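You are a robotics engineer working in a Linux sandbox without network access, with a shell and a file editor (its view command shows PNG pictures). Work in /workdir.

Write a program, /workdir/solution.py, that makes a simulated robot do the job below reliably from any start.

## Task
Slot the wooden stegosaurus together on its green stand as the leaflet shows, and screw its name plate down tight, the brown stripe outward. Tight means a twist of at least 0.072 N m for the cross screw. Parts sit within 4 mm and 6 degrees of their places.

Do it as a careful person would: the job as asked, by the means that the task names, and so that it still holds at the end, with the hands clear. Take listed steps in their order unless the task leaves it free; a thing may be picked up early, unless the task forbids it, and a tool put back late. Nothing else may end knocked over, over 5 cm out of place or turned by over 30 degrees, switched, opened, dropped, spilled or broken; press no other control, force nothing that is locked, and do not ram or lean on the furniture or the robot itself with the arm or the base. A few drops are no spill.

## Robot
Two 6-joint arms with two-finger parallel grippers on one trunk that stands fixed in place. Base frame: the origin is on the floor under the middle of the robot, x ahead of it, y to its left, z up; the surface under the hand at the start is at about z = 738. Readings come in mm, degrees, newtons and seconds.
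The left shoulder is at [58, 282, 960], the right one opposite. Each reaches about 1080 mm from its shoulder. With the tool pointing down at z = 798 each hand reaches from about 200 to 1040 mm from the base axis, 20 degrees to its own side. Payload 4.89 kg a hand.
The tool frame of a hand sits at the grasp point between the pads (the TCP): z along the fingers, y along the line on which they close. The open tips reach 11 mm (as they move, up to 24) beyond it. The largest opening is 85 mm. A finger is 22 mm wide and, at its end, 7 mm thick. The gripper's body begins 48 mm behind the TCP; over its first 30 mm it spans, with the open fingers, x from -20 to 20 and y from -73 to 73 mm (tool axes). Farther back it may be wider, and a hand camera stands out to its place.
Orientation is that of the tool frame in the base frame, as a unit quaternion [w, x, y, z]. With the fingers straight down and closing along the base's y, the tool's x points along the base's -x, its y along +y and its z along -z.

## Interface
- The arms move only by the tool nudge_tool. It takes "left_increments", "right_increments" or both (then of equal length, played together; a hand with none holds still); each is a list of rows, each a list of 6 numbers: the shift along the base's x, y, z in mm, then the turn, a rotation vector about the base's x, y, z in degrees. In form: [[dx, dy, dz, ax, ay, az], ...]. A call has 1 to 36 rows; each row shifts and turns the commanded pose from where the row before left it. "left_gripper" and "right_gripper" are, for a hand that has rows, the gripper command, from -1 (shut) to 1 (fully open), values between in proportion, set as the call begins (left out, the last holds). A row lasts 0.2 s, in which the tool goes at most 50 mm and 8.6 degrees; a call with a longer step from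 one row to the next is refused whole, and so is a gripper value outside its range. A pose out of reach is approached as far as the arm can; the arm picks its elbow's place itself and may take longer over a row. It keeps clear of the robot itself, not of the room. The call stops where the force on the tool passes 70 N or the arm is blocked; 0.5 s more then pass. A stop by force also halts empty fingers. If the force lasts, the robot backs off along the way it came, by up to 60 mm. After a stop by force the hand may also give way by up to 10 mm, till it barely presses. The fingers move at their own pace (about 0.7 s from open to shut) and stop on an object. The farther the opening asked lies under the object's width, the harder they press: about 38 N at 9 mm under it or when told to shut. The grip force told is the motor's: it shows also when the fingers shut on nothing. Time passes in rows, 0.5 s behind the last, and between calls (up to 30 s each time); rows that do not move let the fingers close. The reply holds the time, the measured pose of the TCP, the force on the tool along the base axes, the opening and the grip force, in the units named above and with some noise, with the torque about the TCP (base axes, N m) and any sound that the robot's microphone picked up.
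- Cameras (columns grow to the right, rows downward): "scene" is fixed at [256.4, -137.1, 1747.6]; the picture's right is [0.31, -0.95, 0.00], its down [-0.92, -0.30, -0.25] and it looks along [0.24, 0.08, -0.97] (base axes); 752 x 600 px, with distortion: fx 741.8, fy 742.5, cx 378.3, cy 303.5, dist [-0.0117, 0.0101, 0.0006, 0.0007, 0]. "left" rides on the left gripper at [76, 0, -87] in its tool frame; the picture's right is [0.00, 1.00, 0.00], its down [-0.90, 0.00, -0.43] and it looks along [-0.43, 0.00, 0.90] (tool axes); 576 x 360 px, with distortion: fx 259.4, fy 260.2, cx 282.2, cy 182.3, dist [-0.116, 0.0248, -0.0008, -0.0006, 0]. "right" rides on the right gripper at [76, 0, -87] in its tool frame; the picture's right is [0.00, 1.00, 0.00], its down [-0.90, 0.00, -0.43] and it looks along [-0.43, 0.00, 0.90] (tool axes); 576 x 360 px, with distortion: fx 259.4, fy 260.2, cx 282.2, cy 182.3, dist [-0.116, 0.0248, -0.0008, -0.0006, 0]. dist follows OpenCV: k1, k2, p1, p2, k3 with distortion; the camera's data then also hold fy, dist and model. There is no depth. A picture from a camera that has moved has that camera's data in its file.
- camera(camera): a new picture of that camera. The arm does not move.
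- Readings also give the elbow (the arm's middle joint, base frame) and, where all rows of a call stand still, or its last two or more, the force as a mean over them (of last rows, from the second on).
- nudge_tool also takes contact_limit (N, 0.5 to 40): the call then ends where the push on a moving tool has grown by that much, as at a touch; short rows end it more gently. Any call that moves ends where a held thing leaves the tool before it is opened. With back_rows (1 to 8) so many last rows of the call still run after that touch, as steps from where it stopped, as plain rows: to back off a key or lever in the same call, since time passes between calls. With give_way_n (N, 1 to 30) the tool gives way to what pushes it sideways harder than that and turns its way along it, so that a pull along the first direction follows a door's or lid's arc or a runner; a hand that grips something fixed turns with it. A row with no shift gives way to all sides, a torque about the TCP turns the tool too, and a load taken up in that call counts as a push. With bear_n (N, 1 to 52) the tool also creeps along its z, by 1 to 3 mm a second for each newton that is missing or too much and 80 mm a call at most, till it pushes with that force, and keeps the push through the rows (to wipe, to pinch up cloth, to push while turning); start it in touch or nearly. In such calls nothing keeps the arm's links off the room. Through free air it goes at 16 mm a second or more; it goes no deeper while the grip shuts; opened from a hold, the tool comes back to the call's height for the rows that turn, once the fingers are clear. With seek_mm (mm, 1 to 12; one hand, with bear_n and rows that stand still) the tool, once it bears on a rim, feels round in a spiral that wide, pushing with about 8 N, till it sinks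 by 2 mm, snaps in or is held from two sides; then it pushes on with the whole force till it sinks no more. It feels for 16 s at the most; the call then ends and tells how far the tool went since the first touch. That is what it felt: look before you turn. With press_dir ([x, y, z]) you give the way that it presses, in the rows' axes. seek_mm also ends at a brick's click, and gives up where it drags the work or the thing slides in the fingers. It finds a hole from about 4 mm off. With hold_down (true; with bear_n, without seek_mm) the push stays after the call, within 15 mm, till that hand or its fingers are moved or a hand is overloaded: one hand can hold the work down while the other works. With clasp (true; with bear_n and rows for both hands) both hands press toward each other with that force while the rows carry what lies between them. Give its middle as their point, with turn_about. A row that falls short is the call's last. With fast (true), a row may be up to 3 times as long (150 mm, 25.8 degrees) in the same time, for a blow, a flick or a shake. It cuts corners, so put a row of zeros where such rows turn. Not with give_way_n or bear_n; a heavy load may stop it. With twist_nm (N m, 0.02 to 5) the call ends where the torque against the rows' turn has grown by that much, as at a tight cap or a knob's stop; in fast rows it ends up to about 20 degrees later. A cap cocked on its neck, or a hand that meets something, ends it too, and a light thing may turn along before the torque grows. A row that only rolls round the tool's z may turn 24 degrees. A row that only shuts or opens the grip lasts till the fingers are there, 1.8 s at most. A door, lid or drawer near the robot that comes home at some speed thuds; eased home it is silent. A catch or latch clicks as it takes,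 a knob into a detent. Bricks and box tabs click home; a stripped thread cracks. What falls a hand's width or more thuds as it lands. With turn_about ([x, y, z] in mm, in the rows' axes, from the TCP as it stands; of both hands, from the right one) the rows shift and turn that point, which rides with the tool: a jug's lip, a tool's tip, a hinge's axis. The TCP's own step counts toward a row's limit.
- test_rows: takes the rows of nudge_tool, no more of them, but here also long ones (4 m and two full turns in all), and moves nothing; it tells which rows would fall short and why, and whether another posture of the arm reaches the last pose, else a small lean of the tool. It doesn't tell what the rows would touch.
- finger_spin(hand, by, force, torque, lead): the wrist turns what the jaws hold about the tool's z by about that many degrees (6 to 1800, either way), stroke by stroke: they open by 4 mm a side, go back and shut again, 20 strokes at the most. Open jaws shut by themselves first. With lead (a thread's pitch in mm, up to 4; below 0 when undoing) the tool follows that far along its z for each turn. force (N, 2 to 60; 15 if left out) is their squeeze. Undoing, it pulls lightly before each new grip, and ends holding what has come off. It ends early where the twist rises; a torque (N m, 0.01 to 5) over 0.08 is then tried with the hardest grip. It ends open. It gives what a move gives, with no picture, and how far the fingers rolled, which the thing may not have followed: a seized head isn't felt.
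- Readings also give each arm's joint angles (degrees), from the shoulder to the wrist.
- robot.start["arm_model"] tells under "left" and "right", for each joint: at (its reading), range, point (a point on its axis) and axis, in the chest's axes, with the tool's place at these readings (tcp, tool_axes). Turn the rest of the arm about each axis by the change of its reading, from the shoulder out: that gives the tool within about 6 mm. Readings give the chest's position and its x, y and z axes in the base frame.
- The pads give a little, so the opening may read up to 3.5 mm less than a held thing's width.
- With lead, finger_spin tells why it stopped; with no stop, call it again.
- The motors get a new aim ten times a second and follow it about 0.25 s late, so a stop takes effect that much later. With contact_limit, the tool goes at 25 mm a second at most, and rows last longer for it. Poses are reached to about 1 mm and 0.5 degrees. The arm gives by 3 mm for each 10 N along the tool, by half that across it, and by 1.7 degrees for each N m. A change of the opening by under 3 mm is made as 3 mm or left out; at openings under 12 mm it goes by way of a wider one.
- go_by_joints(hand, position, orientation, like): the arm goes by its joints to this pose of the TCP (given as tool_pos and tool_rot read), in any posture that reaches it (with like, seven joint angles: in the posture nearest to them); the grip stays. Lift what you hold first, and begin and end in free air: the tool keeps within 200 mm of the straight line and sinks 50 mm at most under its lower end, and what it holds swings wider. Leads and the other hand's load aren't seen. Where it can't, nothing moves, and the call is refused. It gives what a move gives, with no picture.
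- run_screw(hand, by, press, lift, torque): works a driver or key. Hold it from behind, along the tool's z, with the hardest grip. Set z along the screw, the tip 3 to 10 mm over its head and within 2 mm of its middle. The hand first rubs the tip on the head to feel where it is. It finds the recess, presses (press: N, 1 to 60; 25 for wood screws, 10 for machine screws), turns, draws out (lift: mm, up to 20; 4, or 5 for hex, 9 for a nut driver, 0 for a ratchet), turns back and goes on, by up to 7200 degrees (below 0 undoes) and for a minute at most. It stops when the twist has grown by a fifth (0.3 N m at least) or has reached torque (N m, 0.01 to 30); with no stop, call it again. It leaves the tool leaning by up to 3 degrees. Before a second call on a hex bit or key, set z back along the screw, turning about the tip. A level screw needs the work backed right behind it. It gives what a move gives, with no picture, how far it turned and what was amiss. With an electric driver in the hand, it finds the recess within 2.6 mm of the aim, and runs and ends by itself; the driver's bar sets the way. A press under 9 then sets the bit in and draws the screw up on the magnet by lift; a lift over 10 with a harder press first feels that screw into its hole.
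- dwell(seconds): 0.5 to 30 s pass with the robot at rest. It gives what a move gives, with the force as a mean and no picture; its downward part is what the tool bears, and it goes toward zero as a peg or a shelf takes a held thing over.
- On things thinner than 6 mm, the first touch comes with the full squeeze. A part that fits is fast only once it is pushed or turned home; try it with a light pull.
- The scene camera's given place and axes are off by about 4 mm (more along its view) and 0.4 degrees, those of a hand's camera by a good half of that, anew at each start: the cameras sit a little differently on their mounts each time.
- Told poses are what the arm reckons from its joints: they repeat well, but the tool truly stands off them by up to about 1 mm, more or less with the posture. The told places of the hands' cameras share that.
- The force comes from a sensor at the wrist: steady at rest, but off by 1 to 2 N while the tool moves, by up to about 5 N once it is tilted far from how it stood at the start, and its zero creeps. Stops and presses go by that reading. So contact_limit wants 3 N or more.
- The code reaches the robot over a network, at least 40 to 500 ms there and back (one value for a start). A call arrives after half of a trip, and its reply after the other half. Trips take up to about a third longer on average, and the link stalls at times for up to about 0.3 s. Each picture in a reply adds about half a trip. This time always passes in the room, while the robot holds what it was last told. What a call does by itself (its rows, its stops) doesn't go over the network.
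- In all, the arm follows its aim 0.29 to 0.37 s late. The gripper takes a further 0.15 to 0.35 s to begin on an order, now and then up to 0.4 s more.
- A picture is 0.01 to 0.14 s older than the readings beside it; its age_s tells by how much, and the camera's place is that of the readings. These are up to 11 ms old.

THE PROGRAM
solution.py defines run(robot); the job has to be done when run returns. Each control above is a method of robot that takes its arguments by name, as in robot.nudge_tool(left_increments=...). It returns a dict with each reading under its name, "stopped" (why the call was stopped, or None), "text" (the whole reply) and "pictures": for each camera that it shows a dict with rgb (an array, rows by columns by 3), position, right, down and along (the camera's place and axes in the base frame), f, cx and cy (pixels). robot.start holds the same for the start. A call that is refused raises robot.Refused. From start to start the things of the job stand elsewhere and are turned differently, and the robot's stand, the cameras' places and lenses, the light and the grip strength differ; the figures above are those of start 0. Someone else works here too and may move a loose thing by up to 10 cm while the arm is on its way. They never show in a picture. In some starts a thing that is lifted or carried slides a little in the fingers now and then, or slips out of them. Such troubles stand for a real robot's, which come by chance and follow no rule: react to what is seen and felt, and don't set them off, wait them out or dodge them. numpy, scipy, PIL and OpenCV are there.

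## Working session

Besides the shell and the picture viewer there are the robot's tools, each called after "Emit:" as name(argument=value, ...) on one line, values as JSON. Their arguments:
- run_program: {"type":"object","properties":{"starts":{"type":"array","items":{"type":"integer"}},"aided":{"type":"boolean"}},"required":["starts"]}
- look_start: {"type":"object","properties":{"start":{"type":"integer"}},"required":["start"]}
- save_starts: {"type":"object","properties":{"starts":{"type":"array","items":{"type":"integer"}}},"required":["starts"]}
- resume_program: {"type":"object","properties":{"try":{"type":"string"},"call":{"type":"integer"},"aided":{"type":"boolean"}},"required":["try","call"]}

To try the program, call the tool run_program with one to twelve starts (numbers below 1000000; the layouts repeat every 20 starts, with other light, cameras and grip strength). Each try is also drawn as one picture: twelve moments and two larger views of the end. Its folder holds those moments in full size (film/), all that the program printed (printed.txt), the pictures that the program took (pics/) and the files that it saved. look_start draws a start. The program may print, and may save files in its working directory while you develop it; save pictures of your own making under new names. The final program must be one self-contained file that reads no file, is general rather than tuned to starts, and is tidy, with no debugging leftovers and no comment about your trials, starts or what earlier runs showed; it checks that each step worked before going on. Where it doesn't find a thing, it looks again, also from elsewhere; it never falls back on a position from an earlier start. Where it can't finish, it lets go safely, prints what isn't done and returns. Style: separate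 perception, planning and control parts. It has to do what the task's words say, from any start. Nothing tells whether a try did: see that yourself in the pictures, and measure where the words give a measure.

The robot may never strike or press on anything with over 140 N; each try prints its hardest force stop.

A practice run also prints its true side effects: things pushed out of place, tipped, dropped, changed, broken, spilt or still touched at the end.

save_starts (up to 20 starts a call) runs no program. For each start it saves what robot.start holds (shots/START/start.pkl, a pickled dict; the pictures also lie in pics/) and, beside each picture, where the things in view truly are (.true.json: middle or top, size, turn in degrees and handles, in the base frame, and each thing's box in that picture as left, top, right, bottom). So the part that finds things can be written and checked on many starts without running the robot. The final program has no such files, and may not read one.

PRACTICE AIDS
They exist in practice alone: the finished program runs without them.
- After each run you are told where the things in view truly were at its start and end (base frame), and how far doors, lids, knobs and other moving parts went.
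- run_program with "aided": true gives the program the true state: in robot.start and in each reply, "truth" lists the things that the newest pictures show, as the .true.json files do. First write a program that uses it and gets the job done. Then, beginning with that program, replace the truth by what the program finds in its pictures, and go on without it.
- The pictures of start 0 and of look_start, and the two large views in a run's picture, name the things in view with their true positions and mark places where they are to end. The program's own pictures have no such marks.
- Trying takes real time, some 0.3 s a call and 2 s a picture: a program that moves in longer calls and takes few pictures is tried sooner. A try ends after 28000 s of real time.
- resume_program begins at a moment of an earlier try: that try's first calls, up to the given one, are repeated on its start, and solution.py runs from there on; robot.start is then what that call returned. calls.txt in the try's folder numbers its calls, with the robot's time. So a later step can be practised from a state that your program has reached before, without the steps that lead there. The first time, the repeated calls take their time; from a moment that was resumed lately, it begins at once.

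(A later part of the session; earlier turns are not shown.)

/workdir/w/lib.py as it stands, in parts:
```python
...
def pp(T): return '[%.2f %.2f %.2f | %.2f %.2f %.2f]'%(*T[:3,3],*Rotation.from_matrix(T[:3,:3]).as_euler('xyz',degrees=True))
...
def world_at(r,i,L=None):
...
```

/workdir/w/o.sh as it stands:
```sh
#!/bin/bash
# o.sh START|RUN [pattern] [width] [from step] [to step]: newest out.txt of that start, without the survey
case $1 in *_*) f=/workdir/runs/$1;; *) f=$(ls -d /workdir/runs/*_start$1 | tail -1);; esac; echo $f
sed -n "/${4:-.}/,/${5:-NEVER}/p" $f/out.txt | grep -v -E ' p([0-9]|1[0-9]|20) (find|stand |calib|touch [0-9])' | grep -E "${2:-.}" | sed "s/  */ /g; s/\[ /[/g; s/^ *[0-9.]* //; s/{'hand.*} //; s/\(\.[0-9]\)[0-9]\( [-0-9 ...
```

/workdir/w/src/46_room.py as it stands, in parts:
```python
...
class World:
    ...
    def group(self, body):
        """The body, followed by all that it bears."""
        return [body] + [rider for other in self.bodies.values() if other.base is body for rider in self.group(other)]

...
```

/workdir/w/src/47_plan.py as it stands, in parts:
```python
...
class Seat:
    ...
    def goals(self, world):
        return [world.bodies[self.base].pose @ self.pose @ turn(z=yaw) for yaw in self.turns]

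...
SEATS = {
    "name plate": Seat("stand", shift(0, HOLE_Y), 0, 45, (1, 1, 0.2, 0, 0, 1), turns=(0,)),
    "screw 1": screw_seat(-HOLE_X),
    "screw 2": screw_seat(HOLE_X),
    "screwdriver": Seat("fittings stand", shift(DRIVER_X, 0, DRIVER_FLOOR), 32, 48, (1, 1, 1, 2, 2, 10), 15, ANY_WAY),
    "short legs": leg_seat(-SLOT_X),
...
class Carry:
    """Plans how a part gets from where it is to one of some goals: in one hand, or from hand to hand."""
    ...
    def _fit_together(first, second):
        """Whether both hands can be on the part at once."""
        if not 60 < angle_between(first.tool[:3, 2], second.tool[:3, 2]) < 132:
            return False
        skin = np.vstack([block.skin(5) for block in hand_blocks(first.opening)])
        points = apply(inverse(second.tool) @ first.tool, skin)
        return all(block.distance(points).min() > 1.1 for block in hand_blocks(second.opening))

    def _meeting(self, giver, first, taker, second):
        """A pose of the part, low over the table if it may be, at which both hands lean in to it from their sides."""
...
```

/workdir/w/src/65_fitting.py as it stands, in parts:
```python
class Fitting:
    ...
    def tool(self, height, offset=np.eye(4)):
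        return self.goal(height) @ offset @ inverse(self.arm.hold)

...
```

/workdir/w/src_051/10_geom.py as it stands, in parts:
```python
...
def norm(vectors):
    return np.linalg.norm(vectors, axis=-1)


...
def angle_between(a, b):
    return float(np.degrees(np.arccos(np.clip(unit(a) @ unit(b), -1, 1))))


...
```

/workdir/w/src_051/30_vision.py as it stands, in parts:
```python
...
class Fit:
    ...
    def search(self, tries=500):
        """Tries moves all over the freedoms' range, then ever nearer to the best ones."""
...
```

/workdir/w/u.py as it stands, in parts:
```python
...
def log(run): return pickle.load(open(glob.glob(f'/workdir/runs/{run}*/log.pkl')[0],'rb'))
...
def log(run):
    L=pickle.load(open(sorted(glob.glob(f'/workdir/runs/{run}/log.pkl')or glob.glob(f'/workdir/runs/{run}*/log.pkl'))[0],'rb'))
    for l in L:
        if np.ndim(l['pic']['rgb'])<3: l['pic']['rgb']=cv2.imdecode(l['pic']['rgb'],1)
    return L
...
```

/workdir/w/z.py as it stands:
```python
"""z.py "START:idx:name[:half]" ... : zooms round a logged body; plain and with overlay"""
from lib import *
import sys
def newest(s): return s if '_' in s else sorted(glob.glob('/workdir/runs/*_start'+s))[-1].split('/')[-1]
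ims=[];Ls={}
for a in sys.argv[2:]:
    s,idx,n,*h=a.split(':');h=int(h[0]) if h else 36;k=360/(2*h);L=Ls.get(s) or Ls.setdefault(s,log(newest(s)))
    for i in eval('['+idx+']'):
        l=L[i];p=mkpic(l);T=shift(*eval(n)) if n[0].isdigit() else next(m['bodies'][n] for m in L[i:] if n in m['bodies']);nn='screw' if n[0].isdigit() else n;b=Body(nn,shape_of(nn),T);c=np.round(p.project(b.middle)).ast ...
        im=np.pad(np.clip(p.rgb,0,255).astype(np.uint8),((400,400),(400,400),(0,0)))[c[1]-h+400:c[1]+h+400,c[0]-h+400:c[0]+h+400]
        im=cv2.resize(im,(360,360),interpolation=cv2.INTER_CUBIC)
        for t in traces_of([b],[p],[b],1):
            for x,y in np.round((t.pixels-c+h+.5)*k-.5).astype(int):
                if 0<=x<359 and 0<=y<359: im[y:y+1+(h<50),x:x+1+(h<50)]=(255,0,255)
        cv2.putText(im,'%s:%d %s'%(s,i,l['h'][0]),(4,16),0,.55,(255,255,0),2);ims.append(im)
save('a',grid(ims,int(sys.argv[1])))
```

```bash
cd /workdir/w && ./o.sh 74 "" 170 "DROP yellow" "p211 TROUBLE" | grep -v tumbled | cut -c1-150 | head -44; sed -n '169,372p' src/65_fitting.py
```

```text
/workdir/runs/052_start74
c529 p149 DROP yellow rib [666.0 33.9 902.7 | -0.1 -0.0 123.9] [-34.3 16.3 156.7 | -0.1 -0.0 -164.4]
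c530 p149 > nudge_tool {'right_gripper': -0.6023529411764706} ['heard: thud']
c531 p149 TROUBLE the yellow rib isn't where it was
c532 p149 STEP fit yellow rib
c539 p152 TRUTH ellow rib [644 44 844] y-90 t60 rel[-51. -2. 97.]
c539 p152 find yellow rib 0.63 [680.8 34.1 820.7 | -57.0 23.2 89.9]
c545 p155 TRUTH ellow rib [644 44 844] y-90 t60 rel[-51. -2. 97.]
c545 p155 find yellow rib 0.63 [680.8 34.0 820.7 | -57.4 23.3 89.8]
c545 p155 plan yellow rib left [0.0 -6.6 91.0 | 180.0 -24.0 90.0] 1.60
c548 p156 hover yellow rib 0.69 [680.7 33.2 820.7 | -57.3 23.2 89.9] [-0.7 0.3 -0.0 | -0.0 -0.1 0.0]
c548 p156 TRUTH ellow rib [644 44 844] y-90 t60 rel[-51. -2. 97.]
c551 p156 grasp yellow rib 4.9 5.00 [-0.7 2.8 1.8]
c558 p158 sighted [-0.1 -0.2 0.7 | 0.5 0.0 0.0] [0.5 0.6 0.4 0.2 0.3 0.5 ] [-0.4 -1.0 -0.1 | -1.1 0.0 0.2]
c561 p160 sighted [0.1 -0.6 -0.4 | -0.5 -0.1 0.0] [0.5 0.6 0.3 0.2 0.2 0.5] [-3.0 -1.4 -0.1 | -1.5 -0.1 0.2]
c563 p160 lined 0 [-0.3 -0.5 27.2 | -0.2 -0.0 -0.2] [1.1 -0.1 0.1]
c564 p160 tap [-0.1 0.0 5.6 | -0.1 -0.1 -0.3] [0.8 -0.1 2.9]
c565 p160 pressed [-0.0 0.0 5.1 | -0.2 -0.0 -0.2] [0.6 0. 1. ]
c566 p160 pressed [0.2 0.6 4.9 | 0.5 -0.0 -0.2] [0.2 -0.8 1.4]
c567 p160 pressed [0.0 0.9 5.0 | -0.1 -0.3 -0.6] [0.1 -0.7 0.6]
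c571 p162 seated yellow rib 0.69 [1.8 0.5 4.8 | 0.0 -0.8 -1.1] backbone 0.32 [-3.9 -0.7 -0.1 | -0.9 -0.0 0.3]
c571 p162 TRUTH ellow rib [701 -38 848] y103 t1 rel[68. 19. 101.]; backbone [688 16 819] y-76 t1 rel[12. 20. 72.]
c577 p162 bear yellow rib right [0.1 -0.1 99.2 | 179.3 1.0 -74.8] [0.6 0.0 -11.2] [-1.4 -2. 15.1]
c585 p165 inspected backbone 0.18 [-1.9 -1.6 0.5 | -2.8 0.1 0.5]
c585 p165 inspected yellow rib 0.54 [-1.1 -0.0 4.4 | 1.4 -0.0 -0.8]
c585 p165 TROUBLE the yellow rib isn't home
c586 p165 STEP fit yellow rib
c593 p168 find stand 0.41 [665.6 23.3 745.8 | 0.0 0.0 103.4]
c593 p168 TRUTH backbone [688 16 819] y-76 t1 rel[12. 20. 72.]
c593 p168 find backbone 0.49 [683.8 29.2 778.5 | 0.0 0.0 -76.3]
c600 p171 find stand 0.40 [665.6 23.4 746.0 | 0.0 0.0 -76.4]
c600 p171 TRUTH backbone [688 16 819] y-76 t1 rel[12. 20. 72.]
c600 p171 find backbone 0.50 [683.9 29.2 778.5 | 0.0 0.0 -76.3]
c600 p171 plan yellow rib right [0.0 0.0 92.4 | 180.0 0.0 -90.0] 0.00
c604 p172 hover yellow rib 0.00 [691.2 -1.0 803.6 | 1.5 -0.0 -77.2] [0.3 -0.0 0.0 | 0.0 0.0 0.0]
c604 p172 TRUTH ellow rib [701 -38 848] y103 t1 rel[68. 19. 101.]
c604 p172 TROUBLE the yellow rib isn't where it was
c606 p172 STEP fit yellow rib
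c612 p175 find stand 0.28 [665.4 23.3 745.7 | 0.0 0.0 103.4]
c612 p175 TRUTH ellow rib [701 -38 848] y103 t1 rel[68. 19. 101.]
c612 p175 find yellow rib 0.15 [778.7 -57.7 733.7 | 0.0 0.0 -149.9]
c634 p185 find stand 0.48 [665.9 23.0 746.2 | 0.0 0.0 -76.4]
c634 p185 TRUTH ellow rib [701 -38 848] y103 t1 rel[68. 19. 101.]
c634 p185 find yellow rib 0.30 [700.8 -42.8 801.6 | 1.8 5.6 89.4]
class JointFitting(Fitting):
    """Joins wood to wood. A joint grips more firmly than the work weighs, so the other hand holds that where it has to."""

    def do(self):
        """After a mishap, a part that is caught in its joint is left there."""
        try:
            super().do()
        except Trouble:
            if self.arm.load and self.is_caught():
                self.leave()
            raise

    def leave(self):
        self.part.lost = True
        self.arm.let_go()

    def is_caught(self):
        return self.seat.has_caught(self.world, self.part)

    def hover(self, height):
        if not self.is_caught():
            super().hover(height)
        if self.levers:
            before = self.rig.picture(self.arm)
            if self.hold_down():
                follow_sway(self.base, before, self.rig.picture(self.arm), self.world)

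    def brace(self):
        if not self.hold_down():
            self.leave()
            raise Trouble(f"the {self.part.name} is stuck")

    def draw_out(self, height):
        if self.is_caught():
            self.brace()
        super().draw_out(height)


class NotchFitting(JointFitting):
    """Crossed notches. Where only one of them takes the other board, the part sticks half way and can slide along that."""

    def approach(self):
        """A part that is caught in its joint already is only turned square there."""
        if not self.is_caught():
            super().approach()
            return
        self.free_force = self.arm.weigh()
        askew = rotation_between(self.goal(), self.part.pose)[2]
        self.arm.feel(about(self.part.pose[:3, 3], turn(z=-askew)) @ self.arm.pose, 1.0, 8.0)
        self.arm.bound = self.tool(0)
        self.sight(self.watch())

    def enter(self):
        return (self.is_caught() or self.start()) and self.work_in()

    def start(self):
        """Sets the part into the mouth of its joint, and tells whether it is there."""
        raise NotImplementedError

    def is_in(self):
        return super().is_in() and self.seat.height(self.world, self.part) < self.seat.bite - 2.2

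    def work_in(self):
        """Gets a part that sticks half way into its joint, and tells whether it went."""
        if not self.is_in():
            self.sight()
            across = self.miss((self.seat.joint - NOTCH_DEPTH) * UP)[1]
            sidles = [functools.partial(self.sidle, step * np.sign(across)) for step in (0, -1.5, 1.5, -3, 3)]
            first = 2 * (abs(across) > 0.8)
            for remedy in sidles[:first] + [self.rub] + sidles[max(1, first):]:
                remedy()
                if self.is_in():
                    break
        return self.is_in()

    def sidle(self, across):
        """Walks the part to that place across the back by rocking it, which overcomes the joint's grip, and pushes on it."""
        pivot, room = (self.seat.joint - NOTCH_DEPTH / 2) * UP, Room(self.world, self.arm)
        stroke = (across - self.miss(pivot)[1]) * self.goal()[:3, 1]

        def rocked(share, angle):
            return shift(*share * stroke + UP) @ self.part.pose @ about(pivot, turn(x=angle)) @ inverse(self.arm.hold)

        ends = [next((side * angle for angle in (6, 4, 2) if room.clearance(rocked(0, side * angle), loaded=False) > 2), 0) for side in (1, -1)]
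        shares = np.linspace(0, 1, 4 + int(6 * norm(stroke)))
        self.arm.follow([rocked(share, ends[i % 2]) for i, share in enumerate(shares)] + [rocked(1, 0)], 4.0)
        self.state("sidled %s %s" % (across, ends)) #DEV
        self.arm.feel(raised(self.arm.aim, -8), 0.8, 5.0 if self.levers else 9.0)
        self.sight()
        self.state("pushed") #DEV

    def rub(self):
        """Bears on the part and slides it along the back, to either side, till it sinks or is held."""
        pinned = self.helper.pinning
        self.hold_down()
        way = self.goal()[:3, 0] * (-1 if self.miss(self.seat.joint * UP)[0] > 0 else 1)
        force, gone = max(1.0, self.free_force[2] + (4.0 if self.levers else 7.0)), 0
        for side, end in ((1, 8), (-1, -8), (1, 0)):
            while side * gone < side * end and (self.arm.force - self.free_force) @ way * side > -9 and not self.is_in():
                self.arm.bear(force, 1.4 * side * way)
                gone += side
                self.state("rub %d" % gone) #DEV
        self.arm.bear(force, 0.7 * Arm.GIVE * ((self.arm.force - self.free_force) @ way) * way)
        self.state("eased") #DEV
        if not pinned:
            self.let_up()
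        self.sight()


class RibFitting(NotchFitting):
    """The notches in the back are flared on their uphill side."""

    def start(self):
        before, behind = np.interp(self.place[0, 3] + np.array([-0.6, 0.6]), list(BACK_LINE), list(BACK_LINE.values()))
        self.tap((self.place[0, 0] * (behind - before), 0), 8.0)
        return True


class TailFitting(RibFitting):
    """The tail's middle ends flush with the back, so the fingers only start it in its joint; it is pushed home afterward."""

    FINGER_ROOM = 8.0

    def press(self):
        self.arm.follow([raised(self.arm.pose, max(0.0, TAIL_START - self.miss()[2]))])
        self.state("started") #DEV
        return True

    def finish(self):
        self.rig.bear_on(self.arm, self.part, 5.0 if self.levers else 14.0)
        self.arm.unpin()


class LegFitting(JointFitting):
    """The feet have no lead-in: leaning, they find the slot with one edge, which is then pushed to its wall and righted."""

    TAPS = spiral(0.42, 12)

    def leaning(self, side, angle, across=0.0, along=0.0, height=0.0):
        lean = about((side * BOARD / 2, 0, 0), turn(y=side * angle))
        return self.tool(self.seat.depth + height, shift(side * across, along) @ lean)

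    def choose_lean(self):
        for angle, alone in itertools.product((25, 18, 12), (False, True)):
            room = Room(self.world, self.arm, alone=alone)
            for side in (1, -1):
                if all(room.clearance(self.leaning(side, angle, height=z), loaded=False) > Room.MARGIN for z in (-3, 8)):
                    if alone:
                        self.rig.park(self.helper)
                    return side, angle
        return None

    def enter(self):
        choice = self.choose_lean()
        if not choice:
            return super().enter()
        side, angle = choice
        self.arm.move(self.leaning(side, angle, -1.7, 0, 7))
        for along in (0, 0.7, -0.7, 0, 1.4, -1.4):
            self.arm.feel(self.leaning(side, angle, -1.7, along, 2), 2.0)
            self.arm.feel(self.leaning(side, angle, -1.7, along, -4), 0.6, 3.0)
            _, along, height = self.miss((side * BOARD / 2, 0, 0)) - self.seat.depth * UP
            note("   tap", angle, along, height) #DEV
            if height > 2.5:
                return False
            if height < -0.036 * angle:
                break
        way = [(1, -0.7), (1, 0.3)] + [(1 - share, 1.3 + 1.2 * share) for share in np.linspace(0, 1, 11)]
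        self.arm.follow([self.leaning(side, share * angle, across, along, height - 0.3) for share, across in way])
        self.arm.feel(raised(self.arm.aim, -7), 0.8, 9.0)
        self.state("rolled") #DEV
        return self.miss()[2] < self.seat.depth - 3


class BackboneFitting(NotchFitting):
    """The legs rock in their slots, so the backbone is drawn along their tops, beside their notches, till they are in its own."""

    def offset(self, height, along, across=3.0, pitch=-0.8):
        return self.tool(self.seat.depth + height, shift(along, across) @ about((0, 0, self.seat.joint), turn(y=pitch)))

    def draw_out(self, height):
        """A pull would take the legs out of the stand."""
        if self.is_caught():
            raise Trouble("the backbone is stuck")
        super().draw_out(height)

    def start(self):
        if any(SEATS[legs.name].height(self.world, legs) > 2.5 for legs in self.mates):
            raise Trouble("the legs have come up in their slots")
        start = -4.5 - self.attempt
        self.arm.feel(self.offset(5, start), 2.0)
        self.arm.feel(self.offset(-4, start), 0.6, 3.0)
        self.state("touch") #DEV
        touch = self.miss()[2] - self.seat.depth
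        way = [self.offset(touch - 0.8, start), self.offset(-0.7, -1), self.offset(-1, 3), self.offset(-2, 6)]
        self.arm.follow(way + [self.offset(-6, 4, 2.5, 0)], 0.7, contact_limit=14.0)
        self.state("swept") #DEV
        if self.miss()[2] > self.seat.depth - 2:
            return False
        self.sight()
        self.arm.follow([self.offset(-11.5, 0, -0.8, 0), self.offset(-19, 0, -0.4, 0)], 0.7, contact_limit=10.0)
        self.sight()
        self.state("bridge") #DEV
        return True
```

```bash
cd /workdir/w && cat > t61.py <<'E'
"""true jumps of things between pictures: t61.py RUNGLOB name"""
from lib import *
import sys
for f in sorted(glob.glob('/workdir/runs/%s/log.pkl'%sys.argv[1])):
    r=f.split('/')[-2];L=log(r);last={};o=''
    for i,l in enumerate(L):
        for t in l['truth'] or []:
            if t['name'] in sys.argv[2].split(',') and 'centre' in t:
                c=np.array(t['centre']);n=t['name']
                if n in last and norm(c-last[n][1])>12: o+=' %s p%d-%d(%s) %s;'%(n[:8],last[n][0]+1,i+1,l['tag'],np.int32(c-last[n][1]))
                last[n]=i,c
    if o: print(r,o)
E
python t61.py "0[45]*" "dinosaur stand,fittings stand"
```

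```text
049_start70  dinosaur p25-26(close) [ -3 -32   0]; dinosaur p29-30(put short legs) [ 2 31 19]; dinosaur p31-32(put short legs) [  6  12 -10]; dinosaur p40-41(put tall legs) [-2 11  5]; dinosaur p42-43(close) [ 2 33 -5];
050_start66  dinosaur p34-35(close) [ 2 26 -4];
050_start68  fittings p65-66(pass backbone) [12 19  0];
052_start63  dinosaur p145-146(put red rib) [-3 26  0];
052_start64  dinosaur p177-178(put blue rib) [-11 -22   0]; dinosaur p197-198(close) [-31 -40   0]; dinosaur p210-211(put tail spikes) [ -9 -30   0];
052_start74  dinosaur p156-157(put yellow rib) [ 4 27  0];
```

```bash
cd /workdir/w && grep -n -A6 "^def spiral" src/*.py; ./o.sh 64 "" 170 "DROP blue" "FAILED blue" | grep -v "tumbled\|find stand" | cut -c1-160 | head -60
```

```text
src/10_geom.py:60:def spiral(spacing, count):
src/10_geom.py-61-    """Places in a level plane, spread evenly from the origin outward."""
src/10_geom.py-62-    return np.array([spacing * np.sqrt(i) * heading(137.5 * i) for i in range(count)])
src/10_geom.py-63-
src/10_geom.py-64-
src/10_geom.py-65-def bearing(vector):
src/10_geom.py-66-    return float(np.degrees(np.arctan2(vector[1], vector[0])))
/workdir/runs/052_start64
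c541 p149 DROP blue rib [583.3 -56.2 913.6 | -1.0 0.4 90.5] [42.5 -18.4 167.6 | -1.0 0.6 -165.9]
c542 p149 > nudge_tool {'right_gripper': -0.6047058823529412} ['heard: thud']
c543 p149 TROUBLE the blue rib isn't where it was
c545 p149 STEP fit blue rib
c551 p152 TRUTH blue rib [620 -30 749] y92 t90 rel[8. 11. 3.]
c551 p152 find blue rib 0.58 [588.8 -30.0 748.8 | 1.5 90.0 0.0]
c557 p155 TRUTH blue rib [620 -30 749] y92 t90 rel[8. 11. 3.]
c557 p155 find blue rib 0.59 [589.1 -29.8 748.8 | 1.5 90.0 0.0]
c557 p155 any hold left [-21.9 -0.1 -2.9 | -2.3 47.9 -1.7]
c561 p156 hover blue rib 0.61 [588.8 -29.4 749.0 | -150.3 89.8 -151.7] [-0.1 0.3 -0.2 | -0.1 0.1 -0.0]
c561 p156 TRUTH blue rib [620 -30 749] y92 t90 rel[8. 11. 3.]
c564 p156 low -0.53
c567 p156 grasp blue rib 44.0 44.05 [1.3 -2.2 0.8]
c580 p159 TRUTH blue rib [498 -166 733] y86 t90 rel[174. -76. -13.]
c580 p159 find blue rib 0.61 [471.6 -182.5 732.7 | -30.0 90.0 0.0]
c586 p162 TRUTH blue rib [498 -166 733] y86 t90 rel[174. -76. -13.]
c586 p162 find blue rib 0.65 [471.6 -182.3 732.9 | -29.9 90.0 0.0]
c586 p162 TROUBLE no hand can take the blue rib there
c587 p162 STEP fit blue rib
c587 p162 any hold right [-20.3 0.0 19.2 | -90.0 89.9 -90.0]
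c590 p163 hover blue rib 0.62 [471.7 -182.2 733.0 | -164.1 89.9 -134.4] [-0.0 0.0 0.1 | 0.2 0.0 -0.0]
c590 p163 TRUTH blue rib [498 -166 733] y86 t90 rel[174. -76. -13.]
c593 p163 low 0.12
c596 p163 grasp blue rib 44.0 43.70 [-0.6 1.5 0.7]
c609 p166 TRUTH blue rib [508 -168 733] y-175 t90 rel[173. -66. -13.]
c609 p166 find blue rib 0.64 [524.8 -140.5 732.5 | 119.9 90.0 0.0]
c615 p169 TRUTH blue rib [508 -168 733] y-175 t90 rel[173. -66. -13.]
c615 p169 find blue rib 0.66 [524.9 -140.3 733.2 | 119.8 90.0 0.0]
c615 p169 plan blue rib left [-20.3 0.0 4.0 | -0.0 90.0 0.0] 2.00 right [0.0 0.0 73.4 | 180.0 0.0 -90.0] 1.00
c619 p170 hover blue rib 0.67 [524.5 -140.0 733.2 | -157.6 89.9 82.7] [-0.0 -0.4 -0.1 | -0.2 0.0 -0.0]
c619 p170 TRUTH blue rib [508 -168 733] y-175 t90 rel[173. -66. -13.]
c622 p170 low 0.18
c625 p170 grasp blue rib 44.0 44.00 [-0.3 -0.6 -0.2]
c632 p172 offered [0.1 0.2 1.1 | -0.1 -0.1 0.0] [-0.4 -0.0 0.4 | 0.1 3.9 0.1] [0.6 0.6 0.4]
c635 p172 grasp blue rib 4.8 5.00 [3.3 0. 3. ]
c643 p174 sighted [-0.1 -0.1 0.3 | -0.0 0.0 0.0] [0.7 0.8 0.6 0.3 0. 0. ] [-1.1 0.3 -0.0 | 0.5 0.0 -0.0]
c646 p176 sighted [0.3 -0.2 0.3 | -0.7 -0.0 0.0] [0.6 0.6 0.6 0.3 0. 0. ] [-0.6 0.2 0.0 | 0.3 -0.0 0.0]
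c650 p177 > nudge_tool {} ['stopped in row 3 (left hand): the held thing left the tool; the commanded pose is now the measured one']
c650 p177 TROUBLE the left arm didn't get there (stopped in row 3 (left hand): the held thing left the tool; the commanded pose is now the measured one)
c651 p177 STEP fit blue rib
c651 p177 plan blue rib right [-0.1 -0.4 72.1 | 179.9 0.8 -90.0] 0.00
c656 p179 sighted [-0.5 0.5 -0.9 | 0.7 0.0 -0.0] [0.7 0.7 0.2 0.0 0.0 0.0] [1.5 -0.3 -0.0 | -0.5 0.0 0.0]
c659 p181 sighted [0.6 0.1 0.5 | -0.1 -0.0 0.0] [0.7 0.7 0.3 0.0 0.0 0.0] [1.0 -0.5 0.0 | -1.0 -0.0 0.0]
c663 p182 > nudge_tool {} ['stopped in row 3 (left hand): the held thing left the tool; the commanded pose is now the measured one']
c663 p182 TROUBLE the left arm didn't get there (stopped in row 3 (left hand): the held thing left the tool; the commanded pose is now the measured one)
c664 p182 STEP fit blue rib
c664 p182 plan blue rib right [-0.2 -0.3 72.5 | -179.9 0.2 -90.0] 0.00
c669 p184 sighted [0.0 0.2 0.2 | 0.3 0.0 -0.0] [0.7 0.7 0.3 0.0 0.0 0.0] [-0.6 0.5 -0.0 | 1.1 -0.0 0.0]
c672 p186 sighted [-0.3 -0.3 0.2 | -0.4 -0.0 -0.0] [0.6 0.5 0.3 0.0 0.0 0. ] [-0.0 0.2 -0.0 | 0.6 -0.0 0.0]
c679 p187 bear orange rib left [-4.4 0.0 112.0 | -139.8 -0.3 88.5] [10.5 36.9 55.3] [0. -1.5 -2.1]
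c683 p187 bear red rib left [-5.3 -0.1 90.6 | -155.7 -0.8 89.2] [-0.4 -0.4 24.6] [0.2 -1. -1.4]
c685 p187 lined 1 [-0.3 0.2 27.5 | -0.0 0.1 0.0] [0.4 -0.3 0. ]
c686 p187 tap [-0.6 -0.5 7.1 | -0.0 0.1 0.0] [1. 0.1 0. ]
c687 p188 sighted [-0.1 0.0 -0.5 | 0.1 0.0 0.0] [0.7 0.3 0.0] [-0.0 0.1 -0.0 | 0.2 -0.0 0.0]
c688 p189 sighted [-0.0 0.0 -0.0 | 0.0 0.0 -0.0] [0.7 0.3 0.0] [-0.0 0.0 0.0 | -0.0 -0.0 0.0]
c689 p189 pressed [-0.8 -0.2 -2.9 | 0.8 0.2 0.0] [0.7 -0.6 -0.1]
c692 p190 seated blue rib 0.00 [0.5 -0.0 -0.2 | 0.0 -0.4 0.7] backbone 0.01 [0.5 -0.1 0.0 | -0.2 -0.0 0.0]
c692 p190 TRUTH blue rib [674 -98 741] y8 t103 rel[37. 84. -5.]; backbone [644 -65 830] y-102 t31 rel[12. 47. 84.]
c692 p190 TROUBLE the blue rib isn't where it was
```

```bash
cd /workdir/w && ./o.sh 63 "find head|any hold|grasp|TROUBLE|TRUTH.*head" 170 "DROP head" "FAILED" | cut -c1-130 | head -14;  ./o.sh 63 "find name|any hold|grasp|TROUBLE|TRUTH.*plate|plan|low" 170 "DROP name" "STEP reach" | cut -c1-130 | head -12; ./o.sh 69 "find|TRUTH" 170 "DROP backbone" "FAILED" | cut -c1-130;  python z.py 4 "65:48,49:tall legs:130" "67:164,165:blue rib:130" "69:52,54:backbone:200" "63:373,375:head:60"
```

```text
/workdir/runs/052_start63
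c1105 p360 TROUBLE the head isn't where it was
c1128 p366 TRUTH saur head [782 122 748] y114 t157 rel[-128. 8. -6.]
c1128 p366 find head 0.54 [784.0 117.7 756.4 | -179.4 -20.9 113.6]
c1135 p369 TRUTH saur head [782 122 748] y114 t157 rel[-128. 8. -6.]
c1135 p369 find head 0.55 [784.0 117.7 757.4 | -179.4 -21.7 113.8]
c1135 p369 any hold left [22.4 0.5 -22.8 | 1.8 -21.6 -6.4]
c1138 p370 TRUTH saur head [782 122 748] y114 t157 rel[-128. 8. -6.]
c1144 p370 grasp head 22.4 21.98 [0.2 0.7 0.3]
c1156 p373 TRUTH saur head [639 153 748] y28 t157 rel[-181. -115. -6.]
c1156 p373 find head 0.62 [634.3 151.6 757.0 | 178.1 -20.8 27.3]
c1162 p376 TRUTH saur head [639 153 748] y28 t157 rel[-181. -115. -6.]
c1162 p376 find head 0.61 [634.0 151.3 756.8 | 178.1 -22.1 27.8]
c1162 p376 TROUBLE no hand can take the head there
/workdir/runs/052_start63
c70 p21 TROUBLE the name plate isn't where it was
c78 p24 TRUTH ame plate [672 8 740] y-91 t0 rel[-59. -92. -14.]
c78 p24 find name plate 0.53 [672.0 8.2 737.4 | 0.0 0.0 -91.5]
c84 p27 TRUTH ame plate [672 8 740] y-91 t0 rel[-59. -92. -14.]
c84 p27 find name plate 0.57 [672.0 8.4 737.6 | -0.3 -0.0 -91.4]
c84 p27 any hold left [-49.4 -2.4 24.9 | 179.6 0.0 -163.5]
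c87 p28 TRUTH ame plate [672 8 740] y-91 t0 rel[-59. -92. -14.]
c90 p28 low -3.92
c93 p28 grasp name plate 0.0 23.25 [0. 0. 0.4]
c93 p28 TROUBLE the name plate isn't where it was
c100 p31 TRUTH ame plate [672 8 740] y-91 t0 rel[-59. -92. -14.]
/workdir/runs/052_start69
c200 p54 TRUTH backbone [974 -117 806] y-92 t7 rel[-9. 94. 43.]
c200 p54 find backbone 0.53 [975.1 -98.8 767.8 | 1.4 6.8 -92.0]
c203 p55 TRUTH backbone [974 -117 806] y-92 t7 rel[-9. 94. 43.]
c203 p55 find backbone 0.37 [974.5 -113.8 767.5 | -1.5 4.7 87.6]Traceback (most recent call last):
  File "/workdir/w/z.py", line 11, in <module>
    im=cv2.resize(im,(360,360),interpolation=cv2.INTER_CUBIC)
cv2.error: OpenCV(4.12.0) /io/opencv/modules/imgproc/src/resize.cpp:4208: error: (-215:Assertion failed) !ssize.empty() in function 'resize'
```

View /workdir/w/a.png

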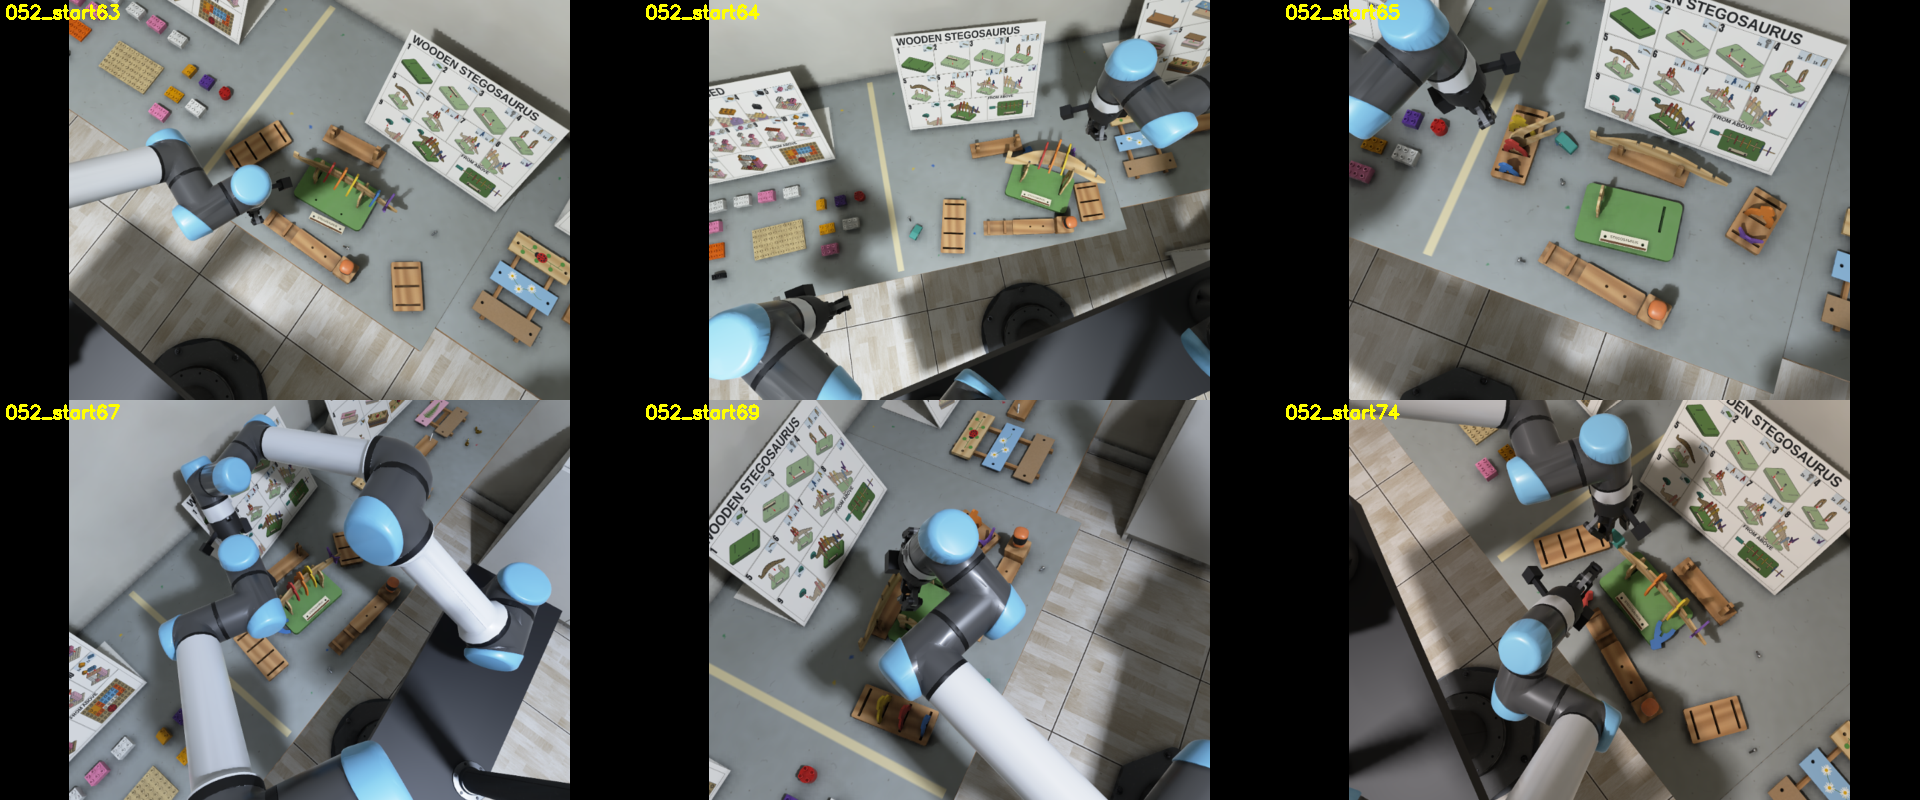

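```bash
cd /workdir/w && python z.py 4 "65:48,49:780,136,784:130" "67:164,165:543,-63,750:130" && python - <<'E'
from lib import *
import collections,time
L=log('052_start63'); w=world_at('052_start63',376,L); p=w.bodies['head'];print(pp(p.pose))
s=SEATS['head'];c=Carry(w,p,s.goals(w),s.rise)
tk=[(h,g) for h,g in c.options if c.taking(h,g)<1e9]; pt=[(h,g) for h,g in c.options if c.putting(h,g)[0]<1e9]
d=lambda g:'%d/%d'%(g.width,np.degrees(np.arctan2(g.tool[0,2] if g.width==22 else g.tool[1,2],g.tool[2,2])))
print({d(g) for h,g in tk},{d(g) for h,g in pt})
R=collections.Counter()
for a in tk:
    for b in pt:
        an=angle_between(a[1].tool[:3,2],b[1].tool[:3,2])
        if a[0] is not b[0] and an<132:
            f=c._fit_together(a[1],b[1]);R[d(a[1]),d(b[1]),round(an),f and c._meeting(*a,*b) is not None,f]+=1
print(list(R))
E
grep -n -A10 "^def head_shape" src/20_shapes.py; grep -n -A22 "^def hand_blocks" src/20_shapes.py
```

```text
[634.08 151.30 756.84 | 178.13 -22.16 27.88]
{'22/-12', '22/-24', '22/-36'} {'46/168', '22/156', '46/-168', '22/180', '22/168', '46/180', '22/-168', '22/-156', '22/144', '46/-156', '46/156'}
[('22/-36', '22/-156', 120, False, False)]
231:def head_shape():
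232-    side = [(23, 2), (21, 0), (-21, 0), (-23, 3), (-23, 10), (-21, 12.5), (-4, 20), (8, 23), (20, 22), (23, 19)]
233-    shape = Shape("teal", 2.0).prism(side, -11, 11, ALONG)
234-    return shape.mark(circle(9, 6, 14), 11, ALONG).mark(circle(9, -6, 14), 11, turn(z=180) @ ALONG).done()
235-
236-
237-STAND_LENGTH, STAND_WIDTH, STAND_HEIGHT = 200.0, 122.0, 16.0
238-SLOT_X, SLOT_Y, SLOT_DEPTH = 64.0, 19.0, 12.0
239-HOLE_X, HOLE_Y, PLATE_HEIGHT, STRIPE_Y = 38.0, -43.0, 4.0, 7.75
240-
241-
350:def hand_blocks(opening):
351-    """The gripper in its tool frame: the two pads first, the camera last."""
352-    tip, inner = finger_reach(opening), opening / 2
353-    knuckle, heel = (0, inner + 7.6, tip - 44.5), (0, inner + 25.6, tip - 51)
354-    crank = (0, np.interp(opening, [0, 22, 50, 85], [54, 60, 64, 64]), np.interp(opening, [0, 85], [-62, -87]))
355-    finger = [Block(np.eye(4), [-11, inner, tip - 37.5], [11, inner + 7, tip]),
356-              Block(np.eye(4), [-8, inner + 7, tip - 42], [8, inner + 13, tip - 6]),
357-              bar(knuckle, heel, 28, 13), bar(knuckle, (0, 13.2, -77.5), 39, 13), bar(heel, crank, 28, 14)]
358-    blocks = [block.moved(side) for block in finger for side in (np.eye(4), turn(z=180))]
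359-    return blocks + [Block(np.eye(4), [-19, -38, -102], [19, 38, -48]),
360-                     Block(np.eye(4), [-10, -crank[1], -92], [10, crank[1], crank[2]]),
361-                     Block(np.eye(4), [-39, -39, -300], [39, 39, -100]),
362-                     Block(np.eye(4), [-59, -20, -122], [-25, 20, -78]),
363-                     Block(np.eye(4), [39, -15, -126], [99, 15, -82])]
364-
365-
366-def finger_tips(opening):
367-    shape, tip = Shape(None, 2.0), finger_reach(opening)
368-    for side in (1, -1):
369-        shape.prism(rectangle(FINGER_WIDTH, 5.1, 0, side * (opening / 2 + 3.75)), tip - 37.5, tip - 1)
370-    return shape.done()
371-
372-
```

View /workdir/w/a.png

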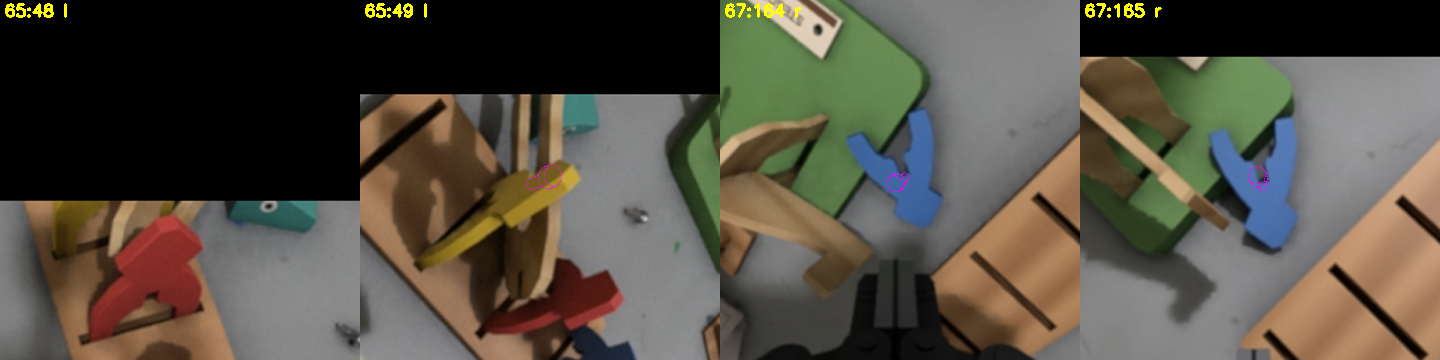

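```bash
cd /workdir/w && cat > t62.py <<'E'
import glob,re,collections,numpy as np
R=collections.defaultdict(list);M=collections.defaultdict(list)
for f in sorted(glob.glob('/workdir/runs/04[1-578]_*/out.txt')):
    step=''
    for l in open(f):
        m=re.search(r'STEP (.*)',l)
        if m: step=m.group(1)
        if ' sighted ' in l:
            g=re.findall(r'\[([^\]]*)\]',l);e=np.array(g[1].split(),float);k=len(g)-2
            e=e.reshape(2+k,-1);R[step].append(e[1].mean())
            for x in e[2:]: M[step].append(x.max())
for s in R: print(s,len(R[s]),'root',np.percentile(R[s],[0,2,10,50]).round(2),'mate',np.percentile(M[s],[0,2,10,50]).round(2) if M[s] else '')
E
python t62.py; grep -n "SOCKET_X" src/20_shapes.py
```

```text
fit name plate 73 root [0.52 0.53 0.56 0.62] mate 
fit screw 1 57 root [0.5  0.52 0.57 0.65] mate [0.29 0.3  0.37 0.52]
fit screw 2 60 root [0.51 0.51 0.57 0.68] mate [0.28 0.35 0.44 0.59]
tighten screw 1 103 root [0.52 0.53 0.63 0.7 ] mate 
tighten screw 2 108 root [0.51 0.55 0.6  0.7 ] mate 
put back screwdriver 50 root [0.46 0.47 0.52 0.56] mate 
fit short legs 50 root [0.62 0.63 0.64 0.69] mate 
fit tall legs 56 root [0.31 0.54 0.6  0.69] mate 
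fit backbone 121 root [0.54 0.56 0.62 0.68] mate [0.31 0.38 0.45 0.6 ]
fit red rib 54 root [0.52 0.53 0.56 0.63] mate [0.53 0.55 0.56 0.67]
fit orange rib 56 root [0.52 0.54 0.59 0.66] mate [0.52 0.52 0.56 0.68]
fit yellow rib 48 root [0.54 0.54 0.58 0.63] mate [0.52 0.56 0.61 0.68]
fit blue rib 115 root [0.54 0.59 0.6  0.64] mate [0.47 0.49 0.54 0.6 ]
fit tail spikes 78 root [0.49 0.49 0.52 0.62] mate [0.37 0.39 0.45 0.6 ]
fit head 52 root [0.5  0.5  0.54 0.6 ] mate [0.47 0.48 0.56 0.64]
209:NECK_X, NECK_TOP, SOCKET_X, SOCKET_DEPTH = -128.0, 41.0, 11.5, 10.0
```

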